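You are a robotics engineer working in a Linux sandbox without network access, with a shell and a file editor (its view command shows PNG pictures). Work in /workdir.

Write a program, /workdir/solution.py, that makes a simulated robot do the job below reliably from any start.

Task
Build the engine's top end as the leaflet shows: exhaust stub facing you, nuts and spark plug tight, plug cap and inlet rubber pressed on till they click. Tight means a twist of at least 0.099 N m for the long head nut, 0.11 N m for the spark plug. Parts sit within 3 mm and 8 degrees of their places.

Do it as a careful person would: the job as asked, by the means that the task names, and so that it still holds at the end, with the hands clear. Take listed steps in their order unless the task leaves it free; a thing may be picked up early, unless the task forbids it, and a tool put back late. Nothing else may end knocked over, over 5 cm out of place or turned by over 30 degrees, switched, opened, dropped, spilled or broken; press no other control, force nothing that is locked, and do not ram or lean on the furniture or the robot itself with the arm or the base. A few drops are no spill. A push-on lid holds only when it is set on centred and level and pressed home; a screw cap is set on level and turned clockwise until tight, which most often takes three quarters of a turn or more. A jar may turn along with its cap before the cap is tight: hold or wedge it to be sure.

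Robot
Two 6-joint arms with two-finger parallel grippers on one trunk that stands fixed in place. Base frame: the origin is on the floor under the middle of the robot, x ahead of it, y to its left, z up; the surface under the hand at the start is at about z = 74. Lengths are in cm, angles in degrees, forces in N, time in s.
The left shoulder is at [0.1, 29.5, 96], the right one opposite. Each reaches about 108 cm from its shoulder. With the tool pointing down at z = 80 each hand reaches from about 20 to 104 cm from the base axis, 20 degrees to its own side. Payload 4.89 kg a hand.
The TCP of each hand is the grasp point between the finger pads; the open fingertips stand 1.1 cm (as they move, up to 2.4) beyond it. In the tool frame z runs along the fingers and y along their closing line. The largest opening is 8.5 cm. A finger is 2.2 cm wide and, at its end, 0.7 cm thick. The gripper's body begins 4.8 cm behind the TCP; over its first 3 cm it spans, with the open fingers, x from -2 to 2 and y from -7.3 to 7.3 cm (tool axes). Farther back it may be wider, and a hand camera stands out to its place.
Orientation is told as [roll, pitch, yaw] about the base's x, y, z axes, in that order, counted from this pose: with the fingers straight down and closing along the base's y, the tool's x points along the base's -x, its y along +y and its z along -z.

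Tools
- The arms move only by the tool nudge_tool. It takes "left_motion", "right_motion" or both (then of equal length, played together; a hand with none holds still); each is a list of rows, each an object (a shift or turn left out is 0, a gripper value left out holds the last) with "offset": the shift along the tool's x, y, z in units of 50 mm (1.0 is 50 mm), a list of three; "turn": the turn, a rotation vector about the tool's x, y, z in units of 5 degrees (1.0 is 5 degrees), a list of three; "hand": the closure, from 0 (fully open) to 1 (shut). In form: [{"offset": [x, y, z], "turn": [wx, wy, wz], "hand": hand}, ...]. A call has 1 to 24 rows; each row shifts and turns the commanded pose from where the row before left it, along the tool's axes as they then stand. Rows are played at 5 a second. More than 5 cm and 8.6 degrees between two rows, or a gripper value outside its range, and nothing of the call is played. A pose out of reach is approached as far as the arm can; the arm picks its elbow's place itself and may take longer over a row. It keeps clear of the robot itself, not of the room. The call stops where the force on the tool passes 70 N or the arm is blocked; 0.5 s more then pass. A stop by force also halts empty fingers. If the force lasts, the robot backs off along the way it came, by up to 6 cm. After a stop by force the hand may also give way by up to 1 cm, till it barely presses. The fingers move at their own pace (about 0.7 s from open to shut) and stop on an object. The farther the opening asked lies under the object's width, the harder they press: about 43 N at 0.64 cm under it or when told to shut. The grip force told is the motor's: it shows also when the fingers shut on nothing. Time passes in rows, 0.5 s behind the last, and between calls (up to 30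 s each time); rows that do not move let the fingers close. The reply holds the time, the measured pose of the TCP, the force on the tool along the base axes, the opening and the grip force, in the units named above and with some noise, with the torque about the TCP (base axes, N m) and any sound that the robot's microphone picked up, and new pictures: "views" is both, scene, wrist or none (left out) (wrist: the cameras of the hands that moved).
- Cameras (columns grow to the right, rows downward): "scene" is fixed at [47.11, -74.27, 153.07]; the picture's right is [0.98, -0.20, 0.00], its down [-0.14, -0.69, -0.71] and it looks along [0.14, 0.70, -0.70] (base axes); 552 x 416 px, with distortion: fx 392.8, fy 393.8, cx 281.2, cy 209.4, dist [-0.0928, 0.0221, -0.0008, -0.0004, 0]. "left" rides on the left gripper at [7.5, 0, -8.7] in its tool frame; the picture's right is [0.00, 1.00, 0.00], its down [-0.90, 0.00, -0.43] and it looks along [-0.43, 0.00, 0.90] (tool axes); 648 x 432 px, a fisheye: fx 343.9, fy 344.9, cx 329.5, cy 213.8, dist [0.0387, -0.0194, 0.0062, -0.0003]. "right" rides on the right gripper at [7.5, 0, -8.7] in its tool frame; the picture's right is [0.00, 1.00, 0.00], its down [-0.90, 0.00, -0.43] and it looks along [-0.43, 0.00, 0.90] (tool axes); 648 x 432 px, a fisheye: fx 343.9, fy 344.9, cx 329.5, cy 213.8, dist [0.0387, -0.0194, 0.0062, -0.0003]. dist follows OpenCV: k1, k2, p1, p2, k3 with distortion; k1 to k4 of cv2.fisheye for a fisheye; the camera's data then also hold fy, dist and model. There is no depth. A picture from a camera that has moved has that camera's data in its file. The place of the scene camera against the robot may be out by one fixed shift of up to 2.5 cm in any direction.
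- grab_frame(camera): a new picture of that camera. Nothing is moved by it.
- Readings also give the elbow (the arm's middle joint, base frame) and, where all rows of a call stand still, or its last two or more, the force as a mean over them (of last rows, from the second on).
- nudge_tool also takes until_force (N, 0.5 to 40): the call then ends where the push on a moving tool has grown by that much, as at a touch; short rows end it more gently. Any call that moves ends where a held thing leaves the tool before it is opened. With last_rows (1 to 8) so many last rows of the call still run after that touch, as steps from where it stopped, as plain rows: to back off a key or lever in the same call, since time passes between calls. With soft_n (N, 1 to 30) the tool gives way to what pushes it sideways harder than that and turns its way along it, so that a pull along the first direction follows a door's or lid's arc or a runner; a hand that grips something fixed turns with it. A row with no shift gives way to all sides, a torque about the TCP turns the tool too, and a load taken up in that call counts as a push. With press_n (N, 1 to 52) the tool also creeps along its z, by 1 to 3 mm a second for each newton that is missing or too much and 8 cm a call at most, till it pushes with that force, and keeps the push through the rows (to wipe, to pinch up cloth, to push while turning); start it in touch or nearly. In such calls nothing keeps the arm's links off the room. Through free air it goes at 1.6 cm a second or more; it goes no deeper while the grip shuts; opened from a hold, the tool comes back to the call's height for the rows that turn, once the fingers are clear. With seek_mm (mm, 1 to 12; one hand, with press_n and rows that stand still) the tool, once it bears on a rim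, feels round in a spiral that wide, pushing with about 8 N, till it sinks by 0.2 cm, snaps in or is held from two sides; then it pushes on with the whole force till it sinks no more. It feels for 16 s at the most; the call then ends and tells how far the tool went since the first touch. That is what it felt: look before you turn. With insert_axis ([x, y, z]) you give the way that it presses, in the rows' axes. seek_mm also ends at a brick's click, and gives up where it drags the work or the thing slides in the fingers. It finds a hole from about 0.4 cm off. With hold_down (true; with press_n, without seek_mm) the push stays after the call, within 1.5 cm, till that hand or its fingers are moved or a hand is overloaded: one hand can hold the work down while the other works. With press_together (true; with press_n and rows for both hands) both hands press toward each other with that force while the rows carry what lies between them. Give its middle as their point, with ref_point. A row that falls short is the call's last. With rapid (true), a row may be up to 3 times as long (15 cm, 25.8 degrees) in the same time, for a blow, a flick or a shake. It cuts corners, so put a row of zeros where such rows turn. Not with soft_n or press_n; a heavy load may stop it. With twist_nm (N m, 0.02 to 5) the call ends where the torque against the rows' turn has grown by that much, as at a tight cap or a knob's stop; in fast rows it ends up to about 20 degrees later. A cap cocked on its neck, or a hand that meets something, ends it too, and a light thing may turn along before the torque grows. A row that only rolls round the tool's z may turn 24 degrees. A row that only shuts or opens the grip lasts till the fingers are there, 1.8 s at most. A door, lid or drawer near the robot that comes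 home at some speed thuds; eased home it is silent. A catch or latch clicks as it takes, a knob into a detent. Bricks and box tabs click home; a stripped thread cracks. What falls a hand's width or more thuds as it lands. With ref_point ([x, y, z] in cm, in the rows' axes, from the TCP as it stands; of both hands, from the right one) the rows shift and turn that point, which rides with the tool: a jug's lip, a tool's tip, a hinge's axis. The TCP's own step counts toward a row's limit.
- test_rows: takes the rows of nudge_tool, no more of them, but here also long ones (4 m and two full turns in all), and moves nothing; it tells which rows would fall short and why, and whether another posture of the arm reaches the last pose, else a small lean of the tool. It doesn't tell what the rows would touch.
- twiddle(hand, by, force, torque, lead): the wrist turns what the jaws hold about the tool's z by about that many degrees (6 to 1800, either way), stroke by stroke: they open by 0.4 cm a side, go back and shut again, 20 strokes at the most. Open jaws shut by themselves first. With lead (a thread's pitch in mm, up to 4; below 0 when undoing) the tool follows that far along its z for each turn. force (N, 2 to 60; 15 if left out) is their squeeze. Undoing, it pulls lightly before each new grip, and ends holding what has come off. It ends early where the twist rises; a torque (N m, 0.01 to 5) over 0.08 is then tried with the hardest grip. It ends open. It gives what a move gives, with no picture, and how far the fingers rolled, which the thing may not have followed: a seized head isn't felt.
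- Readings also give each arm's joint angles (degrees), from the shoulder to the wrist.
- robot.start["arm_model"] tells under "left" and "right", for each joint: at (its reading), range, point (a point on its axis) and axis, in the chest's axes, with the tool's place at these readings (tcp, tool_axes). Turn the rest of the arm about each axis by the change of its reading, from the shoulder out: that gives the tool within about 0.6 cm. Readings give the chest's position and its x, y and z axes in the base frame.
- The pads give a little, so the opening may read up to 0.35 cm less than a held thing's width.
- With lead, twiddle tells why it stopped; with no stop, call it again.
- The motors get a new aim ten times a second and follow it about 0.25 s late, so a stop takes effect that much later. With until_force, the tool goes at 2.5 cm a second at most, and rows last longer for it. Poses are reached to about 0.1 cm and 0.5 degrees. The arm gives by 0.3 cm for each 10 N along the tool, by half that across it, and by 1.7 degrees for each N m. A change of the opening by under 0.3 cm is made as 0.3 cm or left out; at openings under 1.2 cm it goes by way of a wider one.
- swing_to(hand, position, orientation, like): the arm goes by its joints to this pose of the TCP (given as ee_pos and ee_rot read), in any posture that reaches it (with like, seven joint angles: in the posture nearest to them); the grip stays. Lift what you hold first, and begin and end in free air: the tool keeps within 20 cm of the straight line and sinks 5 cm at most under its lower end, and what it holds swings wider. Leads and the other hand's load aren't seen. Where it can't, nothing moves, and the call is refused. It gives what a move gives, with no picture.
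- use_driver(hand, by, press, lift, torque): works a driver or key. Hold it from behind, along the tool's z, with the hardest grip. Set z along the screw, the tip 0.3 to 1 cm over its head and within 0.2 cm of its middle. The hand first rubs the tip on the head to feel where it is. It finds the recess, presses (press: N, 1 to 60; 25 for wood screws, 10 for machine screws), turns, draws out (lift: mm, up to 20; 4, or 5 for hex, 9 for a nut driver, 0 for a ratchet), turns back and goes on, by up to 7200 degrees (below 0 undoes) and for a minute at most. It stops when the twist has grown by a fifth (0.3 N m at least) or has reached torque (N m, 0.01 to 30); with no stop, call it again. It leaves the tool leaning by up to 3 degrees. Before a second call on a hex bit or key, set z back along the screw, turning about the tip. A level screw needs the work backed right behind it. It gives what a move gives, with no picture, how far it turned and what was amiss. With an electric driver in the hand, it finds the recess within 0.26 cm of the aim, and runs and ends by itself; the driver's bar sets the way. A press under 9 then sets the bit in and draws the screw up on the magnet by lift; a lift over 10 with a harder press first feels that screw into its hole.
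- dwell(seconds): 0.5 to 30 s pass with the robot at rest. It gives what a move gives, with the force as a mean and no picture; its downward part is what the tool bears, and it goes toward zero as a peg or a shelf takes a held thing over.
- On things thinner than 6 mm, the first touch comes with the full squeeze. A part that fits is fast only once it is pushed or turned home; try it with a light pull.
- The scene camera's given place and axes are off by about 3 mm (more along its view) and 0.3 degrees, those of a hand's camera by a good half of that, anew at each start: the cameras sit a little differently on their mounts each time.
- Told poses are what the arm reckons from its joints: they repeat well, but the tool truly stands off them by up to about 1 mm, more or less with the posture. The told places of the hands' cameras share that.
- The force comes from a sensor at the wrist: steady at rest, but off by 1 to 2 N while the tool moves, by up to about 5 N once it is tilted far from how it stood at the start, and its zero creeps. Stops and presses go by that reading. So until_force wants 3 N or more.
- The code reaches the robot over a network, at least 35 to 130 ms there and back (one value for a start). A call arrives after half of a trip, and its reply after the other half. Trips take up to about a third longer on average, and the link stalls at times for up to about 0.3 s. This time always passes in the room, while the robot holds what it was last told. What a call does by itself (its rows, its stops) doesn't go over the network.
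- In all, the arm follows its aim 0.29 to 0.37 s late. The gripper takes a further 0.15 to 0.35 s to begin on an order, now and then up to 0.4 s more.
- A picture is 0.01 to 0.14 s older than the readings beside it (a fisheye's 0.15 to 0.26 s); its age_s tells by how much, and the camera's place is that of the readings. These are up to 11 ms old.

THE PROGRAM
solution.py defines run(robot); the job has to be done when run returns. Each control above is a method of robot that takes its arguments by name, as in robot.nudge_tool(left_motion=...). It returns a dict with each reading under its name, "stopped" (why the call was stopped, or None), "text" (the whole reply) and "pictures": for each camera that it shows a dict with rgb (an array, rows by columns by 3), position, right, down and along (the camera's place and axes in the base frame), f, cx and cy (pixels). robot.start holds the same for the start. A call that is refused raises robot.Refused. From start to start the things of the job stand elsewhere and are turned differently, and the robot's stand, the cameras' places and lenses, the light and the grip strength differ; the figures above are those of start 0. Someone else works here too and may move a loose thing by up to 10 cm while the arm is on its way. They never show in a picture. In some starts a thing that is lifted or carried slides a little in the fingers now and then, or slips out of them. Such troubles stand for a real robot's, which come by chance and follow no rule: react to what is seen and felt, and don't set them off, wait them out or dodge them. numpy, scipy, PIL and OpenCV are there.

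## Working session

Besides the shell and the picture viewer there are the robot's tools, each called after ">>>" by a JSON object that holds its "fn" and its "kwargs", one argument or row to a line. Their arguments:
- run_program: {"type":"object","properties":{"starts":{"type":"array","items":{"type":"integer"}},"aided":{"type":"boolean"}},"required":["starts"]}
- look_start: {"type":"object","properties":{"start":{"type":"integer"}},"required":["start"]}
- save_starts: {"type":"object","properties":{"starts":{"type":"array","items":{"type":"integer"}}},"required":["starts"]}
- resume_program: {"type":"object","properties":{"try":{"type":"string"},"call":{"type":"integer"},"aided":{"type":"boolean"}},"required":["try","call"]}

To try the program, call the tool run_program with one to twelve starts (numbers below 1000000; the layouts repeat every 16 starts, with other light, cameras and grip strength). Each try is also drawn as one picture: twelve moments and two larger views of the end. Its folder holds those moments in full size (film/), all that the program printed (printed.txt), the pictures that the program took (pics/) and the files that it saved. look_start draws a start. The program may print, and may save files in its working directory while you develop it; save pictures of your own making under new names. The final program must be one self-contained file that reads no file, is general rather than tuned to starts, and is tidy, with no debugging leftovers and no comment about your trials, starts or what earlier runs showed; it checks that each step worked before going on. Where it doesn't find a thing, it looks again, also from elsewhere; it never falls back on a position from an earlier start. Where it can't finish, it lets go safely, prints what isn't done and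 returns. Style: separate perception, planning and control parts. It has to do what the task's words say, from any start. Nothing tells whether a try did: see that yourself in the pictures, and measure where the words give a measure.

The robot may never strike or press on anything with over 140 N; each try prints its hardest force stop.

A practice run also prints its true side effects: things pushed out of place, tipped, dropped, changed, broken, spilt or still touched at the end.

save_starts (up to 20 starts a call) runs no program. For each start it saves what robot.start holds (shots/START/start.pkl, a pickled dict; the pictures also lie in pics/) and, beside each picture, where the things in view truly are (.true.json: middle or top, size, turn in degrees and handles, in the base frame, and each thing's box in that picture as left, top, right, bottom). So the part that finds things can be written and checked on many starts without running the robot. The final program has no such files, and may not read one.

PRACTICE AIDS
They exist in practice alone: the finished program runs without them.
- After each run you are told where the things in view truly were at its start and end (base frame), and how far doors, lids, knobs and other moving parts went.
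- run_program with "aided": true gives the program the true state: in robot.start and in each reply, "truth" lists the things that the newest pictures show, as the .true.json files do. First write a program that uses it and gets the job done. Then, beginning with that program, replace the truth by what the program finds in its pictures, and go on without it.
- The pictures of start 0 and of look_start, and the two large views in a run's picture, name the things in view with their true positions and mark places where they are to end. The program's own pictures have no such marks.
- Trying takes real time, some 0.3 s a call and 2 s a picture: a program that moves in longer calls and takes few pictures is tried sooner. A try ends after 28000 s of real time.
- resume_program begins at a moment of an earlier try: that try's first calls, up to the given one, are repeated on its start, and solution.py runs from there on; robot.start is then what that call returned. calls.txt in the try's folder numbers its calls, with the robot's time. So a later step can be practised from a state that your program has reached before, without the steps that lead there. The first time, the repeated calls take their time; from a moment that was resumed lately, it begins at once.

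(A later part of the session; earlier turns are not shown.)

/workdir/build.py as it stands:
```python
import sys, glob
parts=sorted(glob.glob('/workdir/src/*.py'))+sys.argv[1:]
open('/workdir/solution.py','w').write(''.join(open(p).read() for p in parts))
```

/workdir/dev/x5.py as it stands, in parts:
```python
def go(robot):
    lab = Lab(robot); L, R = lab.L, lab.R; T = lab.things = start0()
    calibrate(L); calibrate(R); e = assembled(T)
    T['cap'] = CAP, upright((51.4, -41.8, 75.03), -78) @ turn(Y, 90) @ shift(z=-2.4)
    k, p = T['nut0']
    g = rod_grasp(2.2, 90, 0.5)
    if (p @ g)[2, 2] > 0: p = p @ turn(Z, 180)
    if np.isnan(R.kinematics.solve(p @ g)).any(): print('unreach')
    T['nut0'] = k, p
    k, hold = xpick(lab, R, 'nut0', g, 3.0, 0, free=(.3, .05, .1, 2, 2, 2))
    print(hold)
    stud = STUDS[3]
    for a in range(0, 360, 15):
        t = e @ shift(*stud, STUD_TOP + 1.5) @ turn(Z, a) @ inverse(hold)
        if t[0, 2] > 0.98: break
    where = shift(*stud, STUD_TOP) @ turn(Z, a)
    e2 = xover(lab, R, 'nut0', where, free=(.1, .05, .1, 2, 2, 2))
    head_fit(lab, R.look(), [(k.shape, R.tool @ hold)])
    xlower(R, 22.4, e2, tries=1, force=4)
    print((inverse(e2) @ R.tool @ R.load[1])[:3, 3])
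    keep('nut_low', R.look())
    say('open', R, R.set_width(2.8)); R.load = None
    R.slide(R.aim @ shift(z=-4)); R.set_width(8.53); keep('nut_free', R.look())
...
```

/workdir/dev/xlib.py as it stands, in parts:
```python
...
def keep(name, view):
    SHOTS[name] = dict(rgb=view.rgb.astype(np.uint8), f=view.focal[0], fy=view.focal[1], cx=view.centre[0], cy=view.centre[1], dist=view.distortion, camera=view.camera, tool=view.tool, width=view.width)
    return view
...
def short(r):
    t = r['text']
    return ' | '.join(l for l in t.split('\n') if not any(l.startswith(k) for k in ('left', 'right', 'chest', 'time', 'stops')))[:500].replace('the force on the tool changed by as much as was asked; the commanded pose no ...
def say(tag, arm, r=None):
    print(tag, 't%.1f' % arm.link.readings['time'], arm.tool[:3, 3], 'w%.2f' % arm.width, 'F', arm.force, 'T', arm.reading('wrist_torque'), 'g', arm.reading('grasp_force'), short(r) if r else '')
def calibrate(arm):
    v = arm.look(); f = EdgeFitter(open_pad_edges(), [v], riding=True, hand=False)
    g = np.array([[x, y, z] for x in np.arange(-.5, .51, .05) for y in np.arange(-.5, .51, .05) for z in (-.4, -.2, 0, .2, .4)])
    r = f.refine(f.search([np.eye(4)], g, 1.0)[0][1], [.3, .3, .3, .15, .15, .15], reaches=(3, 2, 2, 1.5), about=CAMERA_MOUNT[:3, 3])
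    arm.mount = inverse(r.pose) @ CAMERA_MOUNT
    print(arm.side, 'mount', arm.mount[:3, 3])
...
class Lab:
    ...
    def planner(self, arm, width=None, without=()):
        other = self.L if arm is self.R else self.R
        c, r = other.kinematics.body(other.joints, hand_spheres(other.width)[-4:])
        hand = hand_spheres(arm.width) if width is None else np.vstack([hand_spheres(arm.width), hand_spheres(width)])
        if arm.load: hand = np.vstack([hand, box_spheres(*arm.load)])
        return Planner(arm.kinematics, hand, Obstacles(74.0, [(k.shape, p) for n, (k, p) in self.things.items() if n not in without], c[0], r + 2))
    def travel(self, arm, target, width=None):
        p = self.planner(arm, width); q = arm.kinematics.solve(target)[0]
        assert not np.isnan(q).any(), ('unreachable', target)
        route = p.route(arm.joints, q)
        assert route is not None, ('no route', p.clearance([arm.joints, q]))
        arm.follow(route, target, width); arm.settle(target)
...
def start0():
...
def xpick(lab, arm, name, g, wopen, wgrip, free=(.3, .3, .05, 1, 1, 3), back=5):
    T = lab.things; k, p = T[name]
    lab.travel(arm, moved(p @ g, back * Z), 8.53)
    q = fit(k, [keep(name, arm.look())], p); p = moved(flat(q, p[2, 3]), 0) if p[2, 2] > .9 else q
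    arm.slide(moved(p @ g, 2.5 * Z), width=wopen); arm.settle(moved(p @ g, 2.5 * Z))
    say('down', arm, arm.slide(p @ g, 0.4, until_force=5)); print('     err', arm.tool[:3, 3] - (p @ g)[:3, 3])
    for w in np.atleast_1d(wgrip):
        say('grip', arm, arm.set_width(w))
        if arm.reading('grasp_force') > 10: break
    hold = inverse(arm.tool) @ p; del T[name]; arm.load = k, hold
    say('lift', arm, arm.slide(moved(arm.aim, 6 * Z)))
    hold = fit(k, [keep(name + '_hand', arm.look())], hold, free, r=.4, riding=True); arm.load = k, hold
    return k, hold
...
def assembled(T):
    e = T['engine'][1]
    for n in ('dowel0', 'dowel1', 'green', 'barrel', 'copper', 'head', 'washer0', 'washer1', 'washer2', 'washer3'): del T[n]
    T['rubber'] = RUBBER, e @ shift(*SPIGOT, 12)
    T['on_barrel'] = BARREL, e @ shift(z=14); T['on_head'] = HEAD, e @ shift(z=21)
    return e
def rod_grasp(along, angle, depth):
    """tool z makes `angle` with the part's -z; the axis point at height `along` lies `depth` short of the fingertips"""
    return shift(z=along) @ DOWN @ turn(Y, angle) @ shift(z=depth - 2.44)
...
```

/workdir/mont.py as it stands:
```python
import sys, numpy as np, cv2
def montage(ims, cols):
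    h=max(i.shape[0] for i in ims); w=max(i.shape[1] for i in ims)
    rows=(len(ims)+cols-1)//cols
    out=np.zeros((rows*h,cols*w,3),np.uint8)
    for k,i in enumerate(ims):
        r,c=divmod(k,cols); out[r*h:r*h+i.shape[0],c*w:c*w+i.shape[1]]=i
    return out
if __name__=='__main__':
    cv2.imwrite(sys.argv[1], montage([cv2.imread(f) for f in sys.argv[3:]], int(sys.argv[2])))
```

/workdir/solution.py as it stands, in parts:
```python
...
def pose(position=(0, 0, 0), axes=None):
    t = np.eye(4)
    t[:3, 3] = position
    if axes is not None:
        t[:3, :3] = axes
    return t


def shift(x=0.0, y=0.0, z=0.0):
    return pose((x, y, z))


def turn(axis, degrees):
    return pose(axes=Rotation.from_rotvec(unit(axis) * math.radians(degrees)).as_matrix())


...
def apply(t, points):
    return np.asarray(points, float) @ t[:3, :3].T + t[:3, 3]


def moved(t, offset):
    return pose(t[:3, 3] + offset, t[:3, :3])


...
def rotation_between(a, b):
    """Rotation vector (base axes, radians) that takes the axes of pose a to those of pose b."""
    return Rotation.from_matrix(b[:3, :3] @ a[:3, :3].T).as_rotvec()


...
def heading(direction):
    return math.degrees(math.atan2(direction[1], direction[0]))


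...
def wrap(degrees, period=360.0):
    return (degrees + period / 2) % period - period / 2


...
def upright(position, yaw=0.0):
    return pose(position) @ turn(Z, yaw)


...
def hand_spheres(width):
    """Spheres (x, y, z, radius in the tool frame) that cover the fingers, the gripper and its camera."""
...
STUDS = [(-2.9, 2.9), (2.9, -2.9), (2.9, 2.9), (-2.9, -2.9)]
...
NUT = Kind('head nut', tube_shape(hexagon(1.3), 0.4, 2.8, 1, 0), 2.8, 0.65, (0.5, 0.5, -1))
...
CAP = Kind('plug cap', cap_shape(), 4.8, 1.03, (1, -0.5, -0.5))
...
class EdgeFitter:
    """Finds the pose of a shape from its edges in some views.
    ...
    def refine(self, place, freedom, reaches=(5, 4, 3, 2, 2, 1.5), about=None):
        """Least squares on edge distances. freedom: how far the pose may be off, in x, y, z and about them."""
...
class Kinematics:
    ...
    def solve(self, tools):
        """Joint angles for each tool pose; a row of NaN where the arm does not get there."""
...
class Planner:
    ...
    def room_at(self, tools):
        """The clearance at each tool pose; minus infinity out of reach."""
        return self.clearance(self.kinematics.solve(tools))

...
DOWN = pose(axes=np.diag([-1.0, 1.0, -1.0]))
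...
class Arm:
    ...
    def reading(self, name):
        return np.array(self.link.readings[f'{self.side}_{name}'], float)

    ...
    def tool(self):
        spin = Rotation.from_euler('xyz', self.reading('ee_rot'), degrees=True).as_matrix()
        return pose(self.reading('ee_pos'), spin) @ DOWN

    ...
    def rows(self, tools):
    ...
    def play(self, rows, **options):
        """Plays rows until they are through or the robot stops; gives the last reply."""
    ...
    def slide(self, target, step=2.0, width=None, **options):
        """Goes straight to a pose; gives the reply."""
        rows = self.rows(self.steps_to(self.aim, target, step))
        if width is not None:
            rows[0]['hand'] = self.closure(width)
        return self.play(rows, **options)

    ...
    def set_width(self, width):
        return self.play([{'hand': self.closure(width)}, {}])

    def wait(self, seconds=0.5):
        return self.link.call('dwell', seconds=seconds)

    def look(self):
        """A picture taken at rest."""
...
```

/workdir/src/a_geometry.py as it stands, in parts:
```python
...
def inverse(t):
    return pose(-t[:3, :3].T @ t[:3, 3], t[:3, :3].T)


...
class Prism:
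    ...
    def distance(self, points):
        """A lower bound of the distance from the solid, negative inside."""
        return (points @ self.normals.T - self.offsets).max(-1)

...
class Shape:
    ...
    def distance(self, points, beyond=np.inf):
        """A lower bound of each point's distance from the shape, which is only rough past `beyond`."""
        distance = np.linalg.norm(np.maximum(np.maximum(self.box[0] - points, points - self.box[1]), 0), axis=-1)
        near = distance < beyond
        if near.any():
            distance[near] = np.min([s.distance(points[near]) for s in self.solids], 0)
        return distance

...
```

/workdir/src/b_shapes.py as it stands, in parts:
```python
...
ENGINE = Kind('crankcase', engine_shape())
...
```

>>> {"fn": "resume_program", "kwargs": {
  "try": "012_start0",
  "call": 341
}}

```text
start 0: the program crashed; ended at 620 s after 14 calls; force stops 0; side effects: head nut is still touched; picture: runs/013_start0/film.png
truly, at the start (base frame, cm): green base gasket middle [76.5, 23.3, 75.8], turned -76.0 degrees; copper head gasket middle [73.1, 36.9, 75.8], turned -76.0 degrees; cylinder barrel middle [54.4, 16.9, 77.4], turned -113.0 degrees; cylinder head middle [55.7, 35.2, 75.3], turned 46.0 degrees; dowel sleeve middle [78.3, -27.1, 75.7], turned 19.0 degrees; dowel sleeve middle [45.9, -21.7, 74.8], turned 155.0 degrees; head washer middle [67.4, -27.7, 75.8], turned -82.0 degrees; head washer middle [68.2, -33.2, 75.8], turned -82.0 degrees; head washer middle [69.0, -38.6, 75.8], turned -82.0 degrees; head washer middle [69.8, -44.1, 75.8], turned -82.0 degrees; long head nut middle [50.8, -21.2, 74.6], turned 38.0 degrees; long head nut middle [78.8, -5.7, 74.6], turned -177.0 degrees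; long head nut middle [56.9, -8.5, 74.6], turned 151.0 degrees; long head nut middle [83.3, -4.0, 74.6], turned 151.0 degrees; spark plug middle [60.9, 2.5, 75.0], turned 165.0 degrees; red plug cap middle [59.4, -40.5, 75.9], turned -47.0 degrees
truly, at the end (base frame, cm): green base gasket middle [69.5, 3.0, 87.9], turned 180.0 degrees; cylinder barrel middle [68.2, 3.0, 91.4], turned -91.0 degrees; cylinder head middle [69.5, 2.9, 96.3], turned 91.0 degrees; head washer middle [66.6, 5.8, 96.3], turned -90.0 degrees; long head nut middle [50.8, -21.2, 80.7], turned -176.0 degrees; long head nut middle [78.8, -5.7, 74.6], turned -177.0 degrees; long head nut middle [56.9, -8.5, 74.6], turned 151.0 degrees; long head nut middle [83.3, -4.0, 74.6], turned 151.0 degrees; spark plug middle [60.9, 2.5, 75.0], turned 165.0 degrees; red plug cap middle [51.4, -41.8, 75.0], turned -168.0 degrees; inlet rubber middle [69.5, -6.8, 87.5], turned -100.0 degrees; engine parts board middle [72.6, -35.6, 75.2], turned -82.0 degrees; gasket rest middle [74.8, 30.1, 74.8], turned -76.0 degrees
left mount [ 7.546  0.054 -8.589]
right mount [ 7.738  0.119 -8.787]
  fit head nut [ 51.63  -22.202  74.651] yaw 129.99 z [-0.661  0.751 -0.   ] sup 0.87 216 moved [-0.032  0.101  0.001]
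down t616.0 [ 50.21 -20.59  76.59] w3.02 F [ 0.  -0.2  0.1] T [0.02 0.   0.02] g 0.1 
     err [ 0.034 -0.04  -0.   ]
grip t617.6 [ 50.21 -20.59  76.59] w1.48 F [ 0.1 -0.1 -0.1] T [0.01 0.02 0.02] g 43.2 
lift t619.0 [ 50.22 -20.57  82.61] w1.48 F [ 0.4  0.6 -0.2] T [-0.07  0.06 -0.01] g 43.1 
  fit head nut [-2.168 -0.007  1.897] yaw -169.40 z [ 1.     0.003 -0.005] sup 0.87 150 moved [-0.012  0.001 -0.035]
[[-0.005 -0.003  1.    -2.168]
 [-0.001  1.     0.003 -0.007]
 [-1.    -0.001 -0.005  1.897]
 [ 0.     0.     0.     1.   ]]
Traceback (most recent call last):
  File "solution.py", line 928, in run
    try: go(robot)
         ~~^^^^^^^
  File "solution.py", line 994, in go
    e2 = xover(lab, R, 'nut0', where, free=(.1, .05, .1, 2, 2, 2))
  File "solution.py", line 946, in xover
    lab.travel(arm, moved(e @ where @ inverse(hold), up * Z))
    ~~~~~~~~~~^^^^^^^^^^^^^^^^^^^^^^^^^^^^^^^^^^^^^^^^^^^^^^^
  File "solution.py", line 899, in travel
    assert not np.isnan(q).any(), ('unreachable', target)
           ^^^^^^^^^^^^^^^^^^^^^
AssertionError: ('unreachable', array([[  0.005,  -0.002,   1.   ,  64.657],
       [  0.003,  -1.   ,  -0.002,   0.009],
       [  1.   ,   0.003,  -0.005, 101.348],
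       [  0.   ,   0.   ,   0.   ,   1.   ]]))
```

```bash
cd /workdir && python3 - <<'E'
s=open('dev/x5.py').read()
s=s.replace("g = rod_grasp(2.2, 90, 0.5)","g = rod_grasp(2.4, -45, 0.5) @ shift(x=-0.6)")
s=s.replace("""    if (p @ g)[2, 2] > 0: p = p @ turn(Z, 180)
    if np.isnan(R.kinematics.solve(p @ g)).any(): print('unreach')
    T['nut0'] = k, p
""","""    del T['nut0']
    opts = [p @ f @ turn(Z, a) for f in (np.eye(4), shift(z=2.8) @ turn(X, 180)) for a in (0, 180)]
    room = lab.planner(R, 3.0).room_at([o @ g for o in opts]); print(room, R.kinematics.solve([o @ g for o in opts]))
    T['nut0'] = k, opts[np.argmax(room)]
""")
s=s.replace("if t[0, 2] > 0.98: break","if t[0, 2] > 0.69: break")
open('dev/x5.py','w').write(s)
s=open('dev/xlib.py').read()
s=s.replace("lab.travel(arm, moved(p @ g, back * Z), 8.53)","lab.travel(arm, moved(p @ g, back * Z), 8.53)")
open('dev/xlib.py','w').write(s)
E
python3 build.py dev/xlib.py dev/x5.py; python3 -c "
exec(open('solution.py').read())
g = rod_grasp(2.4, -45, 0.5) @ shift(x=-0.6)
print(apply(g,[[1.1,0,2.44],[-1.1,0,2.44],[1.1,0,0],[-1.1,0,0]]))
"
```

```text
[[-0.     0.     1.693]
 [ 1.556  0.     3.249]
 [-1.725  0.     3.418]
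 [-0.17   0.     4.974]]
```

```bash
cd /workdir && sed -i 's/g = rod_grasp(2.4, -45, 0.5) @ shift(x=-0.6)/g = shift(x=0.53, z=2.25) @ DOWN @ turn(Y, -45) @ shift(x=1.1, z=-2.44)/' dev/x5.py && python3 build.py dev/xlib.py dev/x5.py
```

```text
(no output)
```

>>> {"fn": "resume_program", "kwargs": {
  "try": "012_start0",
  "call": 341
}}

```text
start 0: the program ran to its end; ended at 826 s after 44 calls; force stops 0; side effects: none; picture: runs/014_start0/film.png
truly, at the start (base frame, cm): green base gasket middle [76.5, 23.3, 75.8], turned -76.0 degrees; copper head gasket middle [73.1, 36.9, 75.8], turned -76.0 degrees; cylinder barrel middle [54.4, 16.9, 77.4], turned -113.0 degrees; cylinder head middle [55.7, 35.2, 75.3], turned 46.0 degrees; dowel sleeve middle [78.3, -27.1, 75.7], turned 19.0 degrees; dowel sleeve middle [45.9, -21.7, 74.8], turned 155.0 degrees; head washer middle [67.4, -27.7, 75.8], turned -82.0 degrees; head washer middle [68.2, -33.2, 75.8], turned -82.0 degrees; head washer middle [69.0, -38.6, 75.8], turned -82.0 degrees; head washer middle [69.8, -44.1, 75.8], turned -82.0 degrees; long head nut middle [50.8, -21.2, 74.6], turned 38.0 degrees; long head nut middle [78.8, -5.7, 74.6], turned -177.0 degrees; long head nut middle [56.9, -8.5, 74.6], turned 151.0 degrees; long head nut middle [83.3, -4.0, 74.6], turned 151.0 degrees; spark plug middle [60.9, 2.5, 75.0], turned 165.0 degrees; red plug cap middle [59.4, -40.5, 75.9], turned -47.0 degrees
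truly, at the end (base frame, cm): green base gasket middle [69.5, 3.0, 87.9], turned 180.0 degrees; cylinder barrel middle [68.2, 3.0, 91.4], turned -91.0 degrees; cylinder head middle [69.5, 2.9, 96.3], turned 91.0 degrees; head washer middle [66.6, 5.8, 96.3], turned -89.0 degrees; head washer middle [72.4, 0.1, 96.3], turned -89.0 degrees; head washer middle [72.4, 5.9, 96.3], turned -89.0 degrees; head washer middle [66.6, 0.1, 96.3], turned -86.0 degrees; long head nut middle [66.6, 0.1, 97.8], turned -180.0 degrees; long head nut middle [78.8, -5.7, 74.6], turned -177.0 degrees; long head nut middle [56.9, -8.5, 74.6], turned 151.0 degrees; long head nut middle [83.3, -4.0, 74.6], turned 151.0 degrees; spark plug middle [60.9, 2.5, 75.0], turned 165.0 degrees; red plug cap middle [51.4, -41.8, 75.0], turned -168.0 degrees; inlet rubber middle [69.5, -6.8, 87.5], turned -100.0 degrees; leaflet middle [100.8, 2.4, 87.3], turned -88.0 degrees; gasket rest middle [74.8, 30.1, 74.8], turned -76.0 degrees
.55 0.32] g 43.0 
lift t619.6 [ 51.81 -22.49  82.69] w1.48 F [ 4.5 -0.4 -3.1] T [0.3  0.66 0.27] g 42.7 
  fit head nut [ 0.82  -0.005  3.735] yaw -179.79 z [-0.747 -0.015 -0.665] sup 0.71 154 moved [0.015 0.011 0.039]
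[[-0.665 -0.013 -0.747  0.82 ]
 [-0.002  1.    -0.015 -0.005]
 [ 0.747 -0.008 -0.665  3.735]
 [ 0.     0.     0.     1.   ]]
  fit crankcase [69.347  2.927 73.958] yaw -0.20 z [-0.001  0.     1.   ] sup 0.36 226 moved [-0.103  0.027 -0.042]
  fit head nut [0.782 0.008 3.74 ] yaw -179.81 z [-0.731 -0.006 -0.682] sup 0.70 151 moved [-0.039  0.012  0.004]
     err [ 0.015 -0.038  0.002]
  fit head [69.326  3.005 95.085] yaw 0.43 z [-0.001  0.     1.   ] sup 0.70 564 moved [-0.124  0.105  0.085]
     part at [-2.886 -2.967 23.962] yaw -0.2 [0.    0.003 1.   ]
lower t635.1 [ 64.22  -0.01 100.82] w1.48 F [-3.2 -0.8  1.9] T [ 0.12 -0.25  0.17] g 42.3 stopped in row 4 (right hand): TOUCH
     part at [-2.89  -2.98  23.745] yaw -0.1 [-0.002  0.002  1.   ]
seek t640.0 [ 64.49   0.18 100.27] w1.48 F [-2.4 -1.1  1.9] T [ 0.14 -0.21  0.19] g 43.1 the right tool went since the first touch: [0.3, 0.17, -0.53] | stopped in row 4 (right hand): it sank and bears again, or is held from two sides; the commanded pose is now the measured one
[-2.589 -2.767 23.218]
open t643.0 [ 64.49   0.18 100.27] w2.77 F [-3.  -1.6  0.7] T [ 0.17 -0.17  0.24] g 0.0 
  fit head [69.295  3.001 95.09 ] yaw 0.66 z [ 0.001 -0.     1.   ] sup 0.76 726 moved [-0.155  0.101  0.09 ]
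nut [[ 0.509 -0.861  0.007 -2.882]
 [ 0.861  0.509  0.011 -2.85 ]
 [-0.013 -0.     1.    23.093]
 [ 0.     0.     0.     1.   ]] 0.8935185185185185
down t657.5 [ 66.42   0.04 101.5 ] w2.66 F [ 0.1 -0.3 -0.1] T [0.03 0.01 0.02] g 0.1 
twiddle t709.6 [ 66.51   0.19 101.25] w2.27 F [ 0.1 -0.5  0.6] T [0.05 0.01 0.02] g 0.1 fingers rolled: 720.0 | strokes: 6
[-0.3  0.7  0.5] ['stopped', 'text', 'time', 'chest position', 'chest axes', 'fingers rolled', 'strokes', 'pictures']
twiddle t762.3 [ 66.56   0.18 101.03] w2.27 F [0.9 0.2 0.9] T [-0.03  0.12  0.  ] g 0.0 fingers rolled: 720.0 | strokes: 6
[-0.7  1.2  0.4] ['stopped', 'text', 'time', 'chest position', 'chest axes', 'fingers rolled', 'strokes', 'pictures']
twiddle t821.6 [ 66.57   0.2  100.76] w2.27 F [ 0.2  0.4 -0.3] T [-0.06  0.03  0.  ] g 0.0 fingers rolled: 671.0 | strokes: 7 | stopped: the twist at the wrist rose to the torque asked for
[-0.5  1.8  6.4] ['stopped', 'text', 'time', 'chest position', 'chest axes', 'fingers rolled', 'strokes', 'pictures']
```

```bash
cd /workdir && cat > /tmp/t.py <<'E'
exec(open('/workdir/dev/lib.py').read())
import json
E=pickle.load(open('dev/engines.pkl','rb'))
for s in range(16):
    th=[]
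    for k in range(s,56,16):
        for f in glob.glob(f'shots/{k}/pics/*.true.json'):
            for t in json.load(open(f))['things']:
                if not any(t['name']==u['name'] and np.linalg.norm(np.subtract(t['centre'],u['centre']))<1 for u in th): th.append(t)
    e=E[s]; out=[]
    for t in th:
        n=t['name']; c=apply(inverse(e),t['centre'])
        if any(w in n for w in ('nut','plug','dowel','rubber','barrel','cylinder head')):
            d=ENGINE.shape.distance(np.array([[c[0],c[1],7.]]))[0]
            if d<(7 if 'cylinder' not in n else 12) or t['tilt'] not in (0,90): out.append(f"{n.split()[-1]}({c[0]:.1f},{c[1]:.1f},{c[2]:.1f} a{t['yaw']:.0f} t{t['tilt']} d{d:.1f})")
    print(s,len(th),'; '.join(out))
E
python3 /tmp/t.py
```

```text
0 16 barrel(-14.9,13.9,3.4 a-113 t0 d8.9); nut(9.7,-8.5,0.6 a-177 t90 d4.7); nut(-12.2,-11.5,0.6 a151 t90 d6.4); plug(-8.3,-0.5,1.0 a165 t90 d3.3)
1 16 barrel(-14.0,13.6,3.4 a-162 t0 d7.9); nut(1.5,-20.7,1.5 a91 t90 d6.4); cap(4.0,-19.0,1.6 a147 t75 d5.8); rubber(-19.7,-38.9,2.0 a-156 t18 d24.1)
2 17 barrel(-11.3,15.2,3.4 a-108 t0 d7.3); sleeve(-7.3,-9.6,0.6 a90 t90 d3.8); plug(11.1,6.4,1.0 a31 t90 d6.2); cap(-4.3,-49.9,1.0 a-100 t89 d35.0); rubber(6.1,-52.6,2.2 a161 t30 d37.8)
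3 16 barrel(-11.4,5.6,3.4 a127 t0 d6.4); cap(-17.5,-40.9,1.0 a7 t89 d26.1)
4 16 barrel(-11.4,17.4,3.4 a-127 t0 d9.5); sleeve(-11.8,-9.5,0.8 a108 t0 d6.4); sleeve(-7.5,0.9,0.8 a123 t0 d2.5); nut(-8.3,-12.2,0.6 a149 t90 d4.9); nut(-8.1,-18.2,0.6 a-147 t90 d5.0); cap(8.5,-46.9,1.5 a-108 t107 d32.0)
5 16 barrel(-13.9,19.2,3.4 a-164 t0 d11.3); nut(-5.6,-5.0,1.4 a-178 t90 d0.6); nut(-11.1,-7.0,0.6 a120 t90 d6.1); nut(11.5,-21.7,0.6 a21 t90 d6.8); cap(-19.0,-16.9,1.0 a-49 t89 d12.9)
6 16 barrel(14.2,5.2,3.4 a-173 t0 d8.2); head(-14.7,9.2,1.3 a106 t0 d8.7); sleeve(-12.5,-7.2,0.8 a-112 t0 d6.5); nut(5.5,-20.3,1.2 a90 t68 d6.4)
7 17 sleeve(-5.9,-9.2,1.6 a-10 t0 d2.5); nut(11.8,-8.9,0.6 a120 t90 d6.4); nut(-11.3,-10.7,0.6 a161 t90 d6.3); rubber(12.7,-49.9,2.0 a-144 t21 d35.1)
8 16 barrel(-13.2,15.9,3.4 a-69 t0 d8.0)
9 16 barrel(-10.8,16.7,3.4 a69 t0 d8.8); head(-15.1,-4.2,1.3 a-166 t0 d9.1); nut(-5.1,-13.5,1.4 a-136 t90 d1.7); plug(8.6,-10.4,1.0 a109 t90 d4.6)
10 16 sleeve(-1.5,13.0,0.8 a-84 t0 d6.4); sleeve(-11.3,-5.8,0.8 a145 t0 d6.4); nut(10.9,-12.0,0.6 a85 t90 d6.4); nut(-9.4,-15.3,0.6 a96 t90 d6.0); cap(-4.2,-50.2,1.0 a145 t89 d35.3)
11 17 barrel(-14.0,15.2,3.4 a112 t0 d8.0); nut(-7.4,-9.3,0.6 a163 t90 d3.5); nut(7.8,-6.4,0.6 a-6 t90 d2.9)
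12 16 barrel(-16.2,0.6,3.4 a-97 t0 d10.2); head(-7.6,18.6,1.3 a45 t0 d10.8)
13 16 barrel(-15.5,8.3,3.4 a84 t0 d9.5); sleeve(-2.5,-18.0,0.8 a34 t0 d4.7); nut(-10.3,-8.2,0.6 a22 t90 d5.3); nut(10.5,-10.4,0.6 a-126 t90 d6.0); cap(-8.6,-17.7,1.0 a136 t90 d5.2)
14 16 barrel(-17.7,4.1,3.4 a-128 t0 d11.6); sleeve(-7.7,9.2,0.8 a-152 t0 d3.7); sleeve(-11.7,-9.4,0.8 a-54 t0 d6.4); nut(-0.6,-16.1,0.6 a-104 t90 d2.8); nut(10.4,-9.8,0.6 a-108 t90 d5.4); nut(10.9,1.3,0.6 a-31 t90 d6.0)
15 16 nut(11.8,-15.8,0.6 a179 t90 d6.4)
```

```bash
cd /workdir && cat >> dev/xlib.py <<'E'
def corner_grasp(angle, radial, height):
    s = 1 if angle >= 0 else -1
    return shift(x=-s * radial, z=height) @ DOWN @ turn(Y, angle) @ shift(x=s * 1.1, z=-2.44)
def best(lab, arm, name, gs, w, flips=False):
    T = lab.things; k, p = T.pop(name)
    opts = [(p @ f @ turn(Z, a), g) for f in ([np.eye(4), shift(z=k.height) @ turn(X, 180)] if flips else [np.eye(4)]) for a in (0, 180, 15, -15, 195, 165, 30, -30, 210, 150) for g in gs]
    pl = lab.planner(arm); pl.hand = hand_spheres(w)
    room = pl.room_at([o @ g for o, g in opts]); print(room.round(2))
    i = int(np.argmax(room > 0.03)); T[name] = k, opts[i][0]
    return opts[i][1]
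def axis_torque(arm, point):
    return arm.reading('wrist_torque')[2] + np.cross((arm.tool[:3, 3] - point) / 100, arm.force)[2]
E
cat > dev/x6.py <<'E'
def go(robot):
    lab = Lab(robot); L, R = lab.L, lab.R; T = lab.things = start0()
    calibrate(L); calibrate(R); e = assembled(T); del T['nut0']
    T['cap'] = CAP, upright((51.4, -41.8, 75.03), -78) @ turn(Y, 90) @ shift(z=-2.4)
    stud = STUDS[3]
    base = upright((66.53, 0.13, 74 + 22.4), 30)
    g = corner_grasp(-20, -0.75, 1.4)
    lab.travel(R, moved(base @ g, 5 * Z), 2.4); v = keep('nut', R.look())
    p = max((EdgeFitter(NUT.shape, [v], NUT.tint).refine(base @ turn(Z, a), (.2, .2, .05, 1, 1, 15)) for a in (0, 20, 40)), key=lambda f: f.support); print(p.pose, p.support)
    base = upright(base[:3, 3], 30 + wrap(heading(p.pose[:3, 0]) - 30, 60))
    R.slide(moved(base @ g, 2 * Z)); say('down', R, R.slide(base @ g, 0.4, until_force=5)); R.wait(); t0 = axis_torque(R, base[:3, 3]); print(t0)
    say('grip', R, R.set_width(0))
    a = 0
    for d in [8] * 8 + [-8] * 7 + [-4] * 14:
        a += d
        r = R.play(R.rows([base @ turn(Z, a) @ shift(z=max(a, 0) / 360 * .125) @ g]) + [{}])
        print(a, 'tq %.3f' % (axis_torque(R, base[:3, 3]) - t0), R.force, 'w', R.width, 'lag %.1f' % np.degrees(rotation_between(R.tool, base @ turn(Z, a) @ g)[2]), short(r))
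        if 'crack' in r['text']: break
    R.set_width(2.6); R.slide(moved(R.aim, 5 * Z))
    # plug
    g = best(lab, R, 'plug', [corner_grasp(s * an, 0.8 - 2.2 * math.cos(math.radians(an)), 2.9) for an, s in ((60, 1), (75, 1), (60, -1), (90, -1))], 2.2)
    print(g)
E
python3 build.py dev/xlib.py dev/x6.py; python3 -c "
exec(open('solution.py').read())
for a in (-20,60,-60): print(apply(corner_grasp(a,-0.75,1.4),[[1.1,0,2.44],[-1.1,0,2.44],[0,0,0]]))
"; tail -1 runs/014_start0/calls.txt
```

```text
[[-0.75   0.     1.4  ]
 [ 1.317  0.     2.152]
 [-0.551  0.     4.069]]
[[-0.35   0.     3.305]
 [ 0.75   0.     1.4  ]
 [ 2.313  0.     3.573]]
[[-0.75   0.     1.4  ]
 [ 0.35   0.     3.305]
 [-2.313  0.     3.573]]
385 826.4 s grab_frame
```

```bash
cd /workdir && python3 -c "
exec(open('solution.py').read())
class Rb: start=pickle.load(open('shots/0/start.pkl','rb'))
lab=Lab(Rb); T=lab.things=start0(); e=assembled(T)
k,p=T.pop('plug')
for arm in (lab.L,lab.R):
  pl=lab.planner(arm); pl.hand=hand_spheres(2.0); pl.obstacles.centres=[]
  for an in (90,75,60,-45,-60,-75,-90):
    print(arm.side,an,pl.room_at([p@turn(Z,a)@corner_grasp(an,r-2.2*math.cos(math.radians(an)),2.9) for r in (.8,.4) for a in ((0,15,30,-15,-30) if an>0 else (180,195,210,165,150))]).round(2), pl.room_at([p@turn(Z,a+180)@corner_grasp(an,r-2.2*math.cos(math.radians(an)),2.9) for r in (.8,.4) for a in ((0,15,30,-15,-30) if an>0 else (180,195,210,165,150))]).round(1))
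"
```

```text
left 90 [-inf -inf -inf -inf -inf -inf -inf -inf -inf -inf] [-3.5 -5.2 -6.4 -1.3 -0.5 -3.5 -5.4 -6.1 -1.2 -0.2]
left 75 [-inf -inf -inf -inf -inf -inf -inf -inf -inf -inf] [-3.4 -5.5 -6.2 -1.6 -0.5 -3.3 -5.5 -6.3 -1.3 -0.2]
left 60 [  -inf   -inf -29.38   -inf   -inf   -inf   -inf -29.73   -inf   -inf] [-3.3 -4.2 -4.4 -1.6 -0.5 -3.1 -4.1 -4.5 -1.5 -0.2]
left -45 [  -inf -24.16 -24.75   -inf   -inf   -inf -24.54 -25.09   -inf   -inf] [-1.9 -2.9 -2.5 -1.2 -0.5 -2.1 -3.2 -2.6 -1.1 -0.2]
left -60 [  -inf   -inf -29.39   -inf   -inf   -inf   -inf -29.73   -inf   -inf] [-3.3 -4.2 -4.4 -1.6 -0.5 -3.1 -4.1 -4.5 -1.5 -0.2]
left -75 [-inf -inf -inf -inf -inf -inf -inf -inf -inf -inf] [-3.4 -5.5 -6.2 -1.6 -0.5 -3.3 -5.5 -6.3 -1.3 -0.2]
left -90 [-inf -inf -inf -inf -inf -inf -inf -inf -inf -inf] [-3.5 -5.2 -6.3 -1.3 -0.5 -3.5 -5.4 -6.1 -1.2 -0.2]
right 90 [-inf -inf -inf -inf -inf -inf -inf -inf -inf -inf] [-3.5 -5.2 -6.4 -1.3 -0.5 -3.5 -5.4 -6.1 -1.2 -0.2]
right 75 [-inf -inf -inf -inf -inf -inf -inf -inf -inf -inf] [-3.4 -5.5 -6.2 -1.6 -0.5 -3.3 -5.5 -6.3 -1.3 -0.2]
right 60 [-inf -inf -inf -inf -inf -inf -inf -inf -inf -inf] [-3.3 -4.2 -4.4 -1.6 -0.5 -3.1 -4.1 -4.5 -1.5 -0.2]
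right -45 [-inf -inf -inf -inf -inf -inf -inf -inf -inf -inf] [-3.1 -inf -inf -3.  -0.5 -2.7 -inf -inf -2.9 -0.2]
right -60 [-inf -inf -inf -inf -inf -inf -inf -inf -inf -inf] [-3.3 -4.2 -4.4 -1.6 -0.5 -3.1 -4.1 -4.5 -1.5 -0.2]
right -75 [-inf -inf -inf -inf -inf -inf -inf -inf -inf -inf] [-3.4 -5.5 -6.2 -1.6 -0.5 -3.3 -5.5 -6.3 -1.3 -0.2]
right -90 [-inf -inf -inf -inf -inf -inf -inf -inf -inf -inf] [-3.5 -5.2 -6.4 -1.3 -0.5 -3.5 -5.4 -6.1 -1.2 -0.2]
```

```bash
cd /workdir; ls; ls src dev runs; wc -l src/*.py dev/*.py
```

```text
build.py
dev
mont.py
pics
pr.sh
runs
shots
solution.py
src
start0
v
dev:
ba.py
base0.py
engines.pkl
lib.py
m_eng.py
m_parts.py
m_parts2.py
m_parts3.py
pads.py
x1.py
x2.py
x3.py
x4.py
x5.py
x6.py
xlib.py

runs:
002_start1
003_start0
004_start0
007_start0
008_start0
009_start0
010_start0
011_start0
012_start0
013_start0
014_start0

src:
a_geometry.py
b_shapes.py
c_fit.py
e_plan.py
f_control.py
  217 src/a_geometry.py
  168 src/b_shapes.py
  173 src/c_fit.py
  162 src/e_plan.py
  138 src/f_control.py
   54 dev/ba.py
   51 dev/base0.py
   99 dev/lib.py
   19 dev/m_eng.py
   27 dev/m_parts.py
   18 dev/m_parts2.py
   19 dev/m_parts3.py
   49 dev/pads.py
   69 dev/x1.py
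   17 dev/x2.py
   23 dev/x3.py
   32 dev/x4.py
   35 dev/x5.py
   22 dev/x6.py
  131 dev/xlib.py
 1523 total
```

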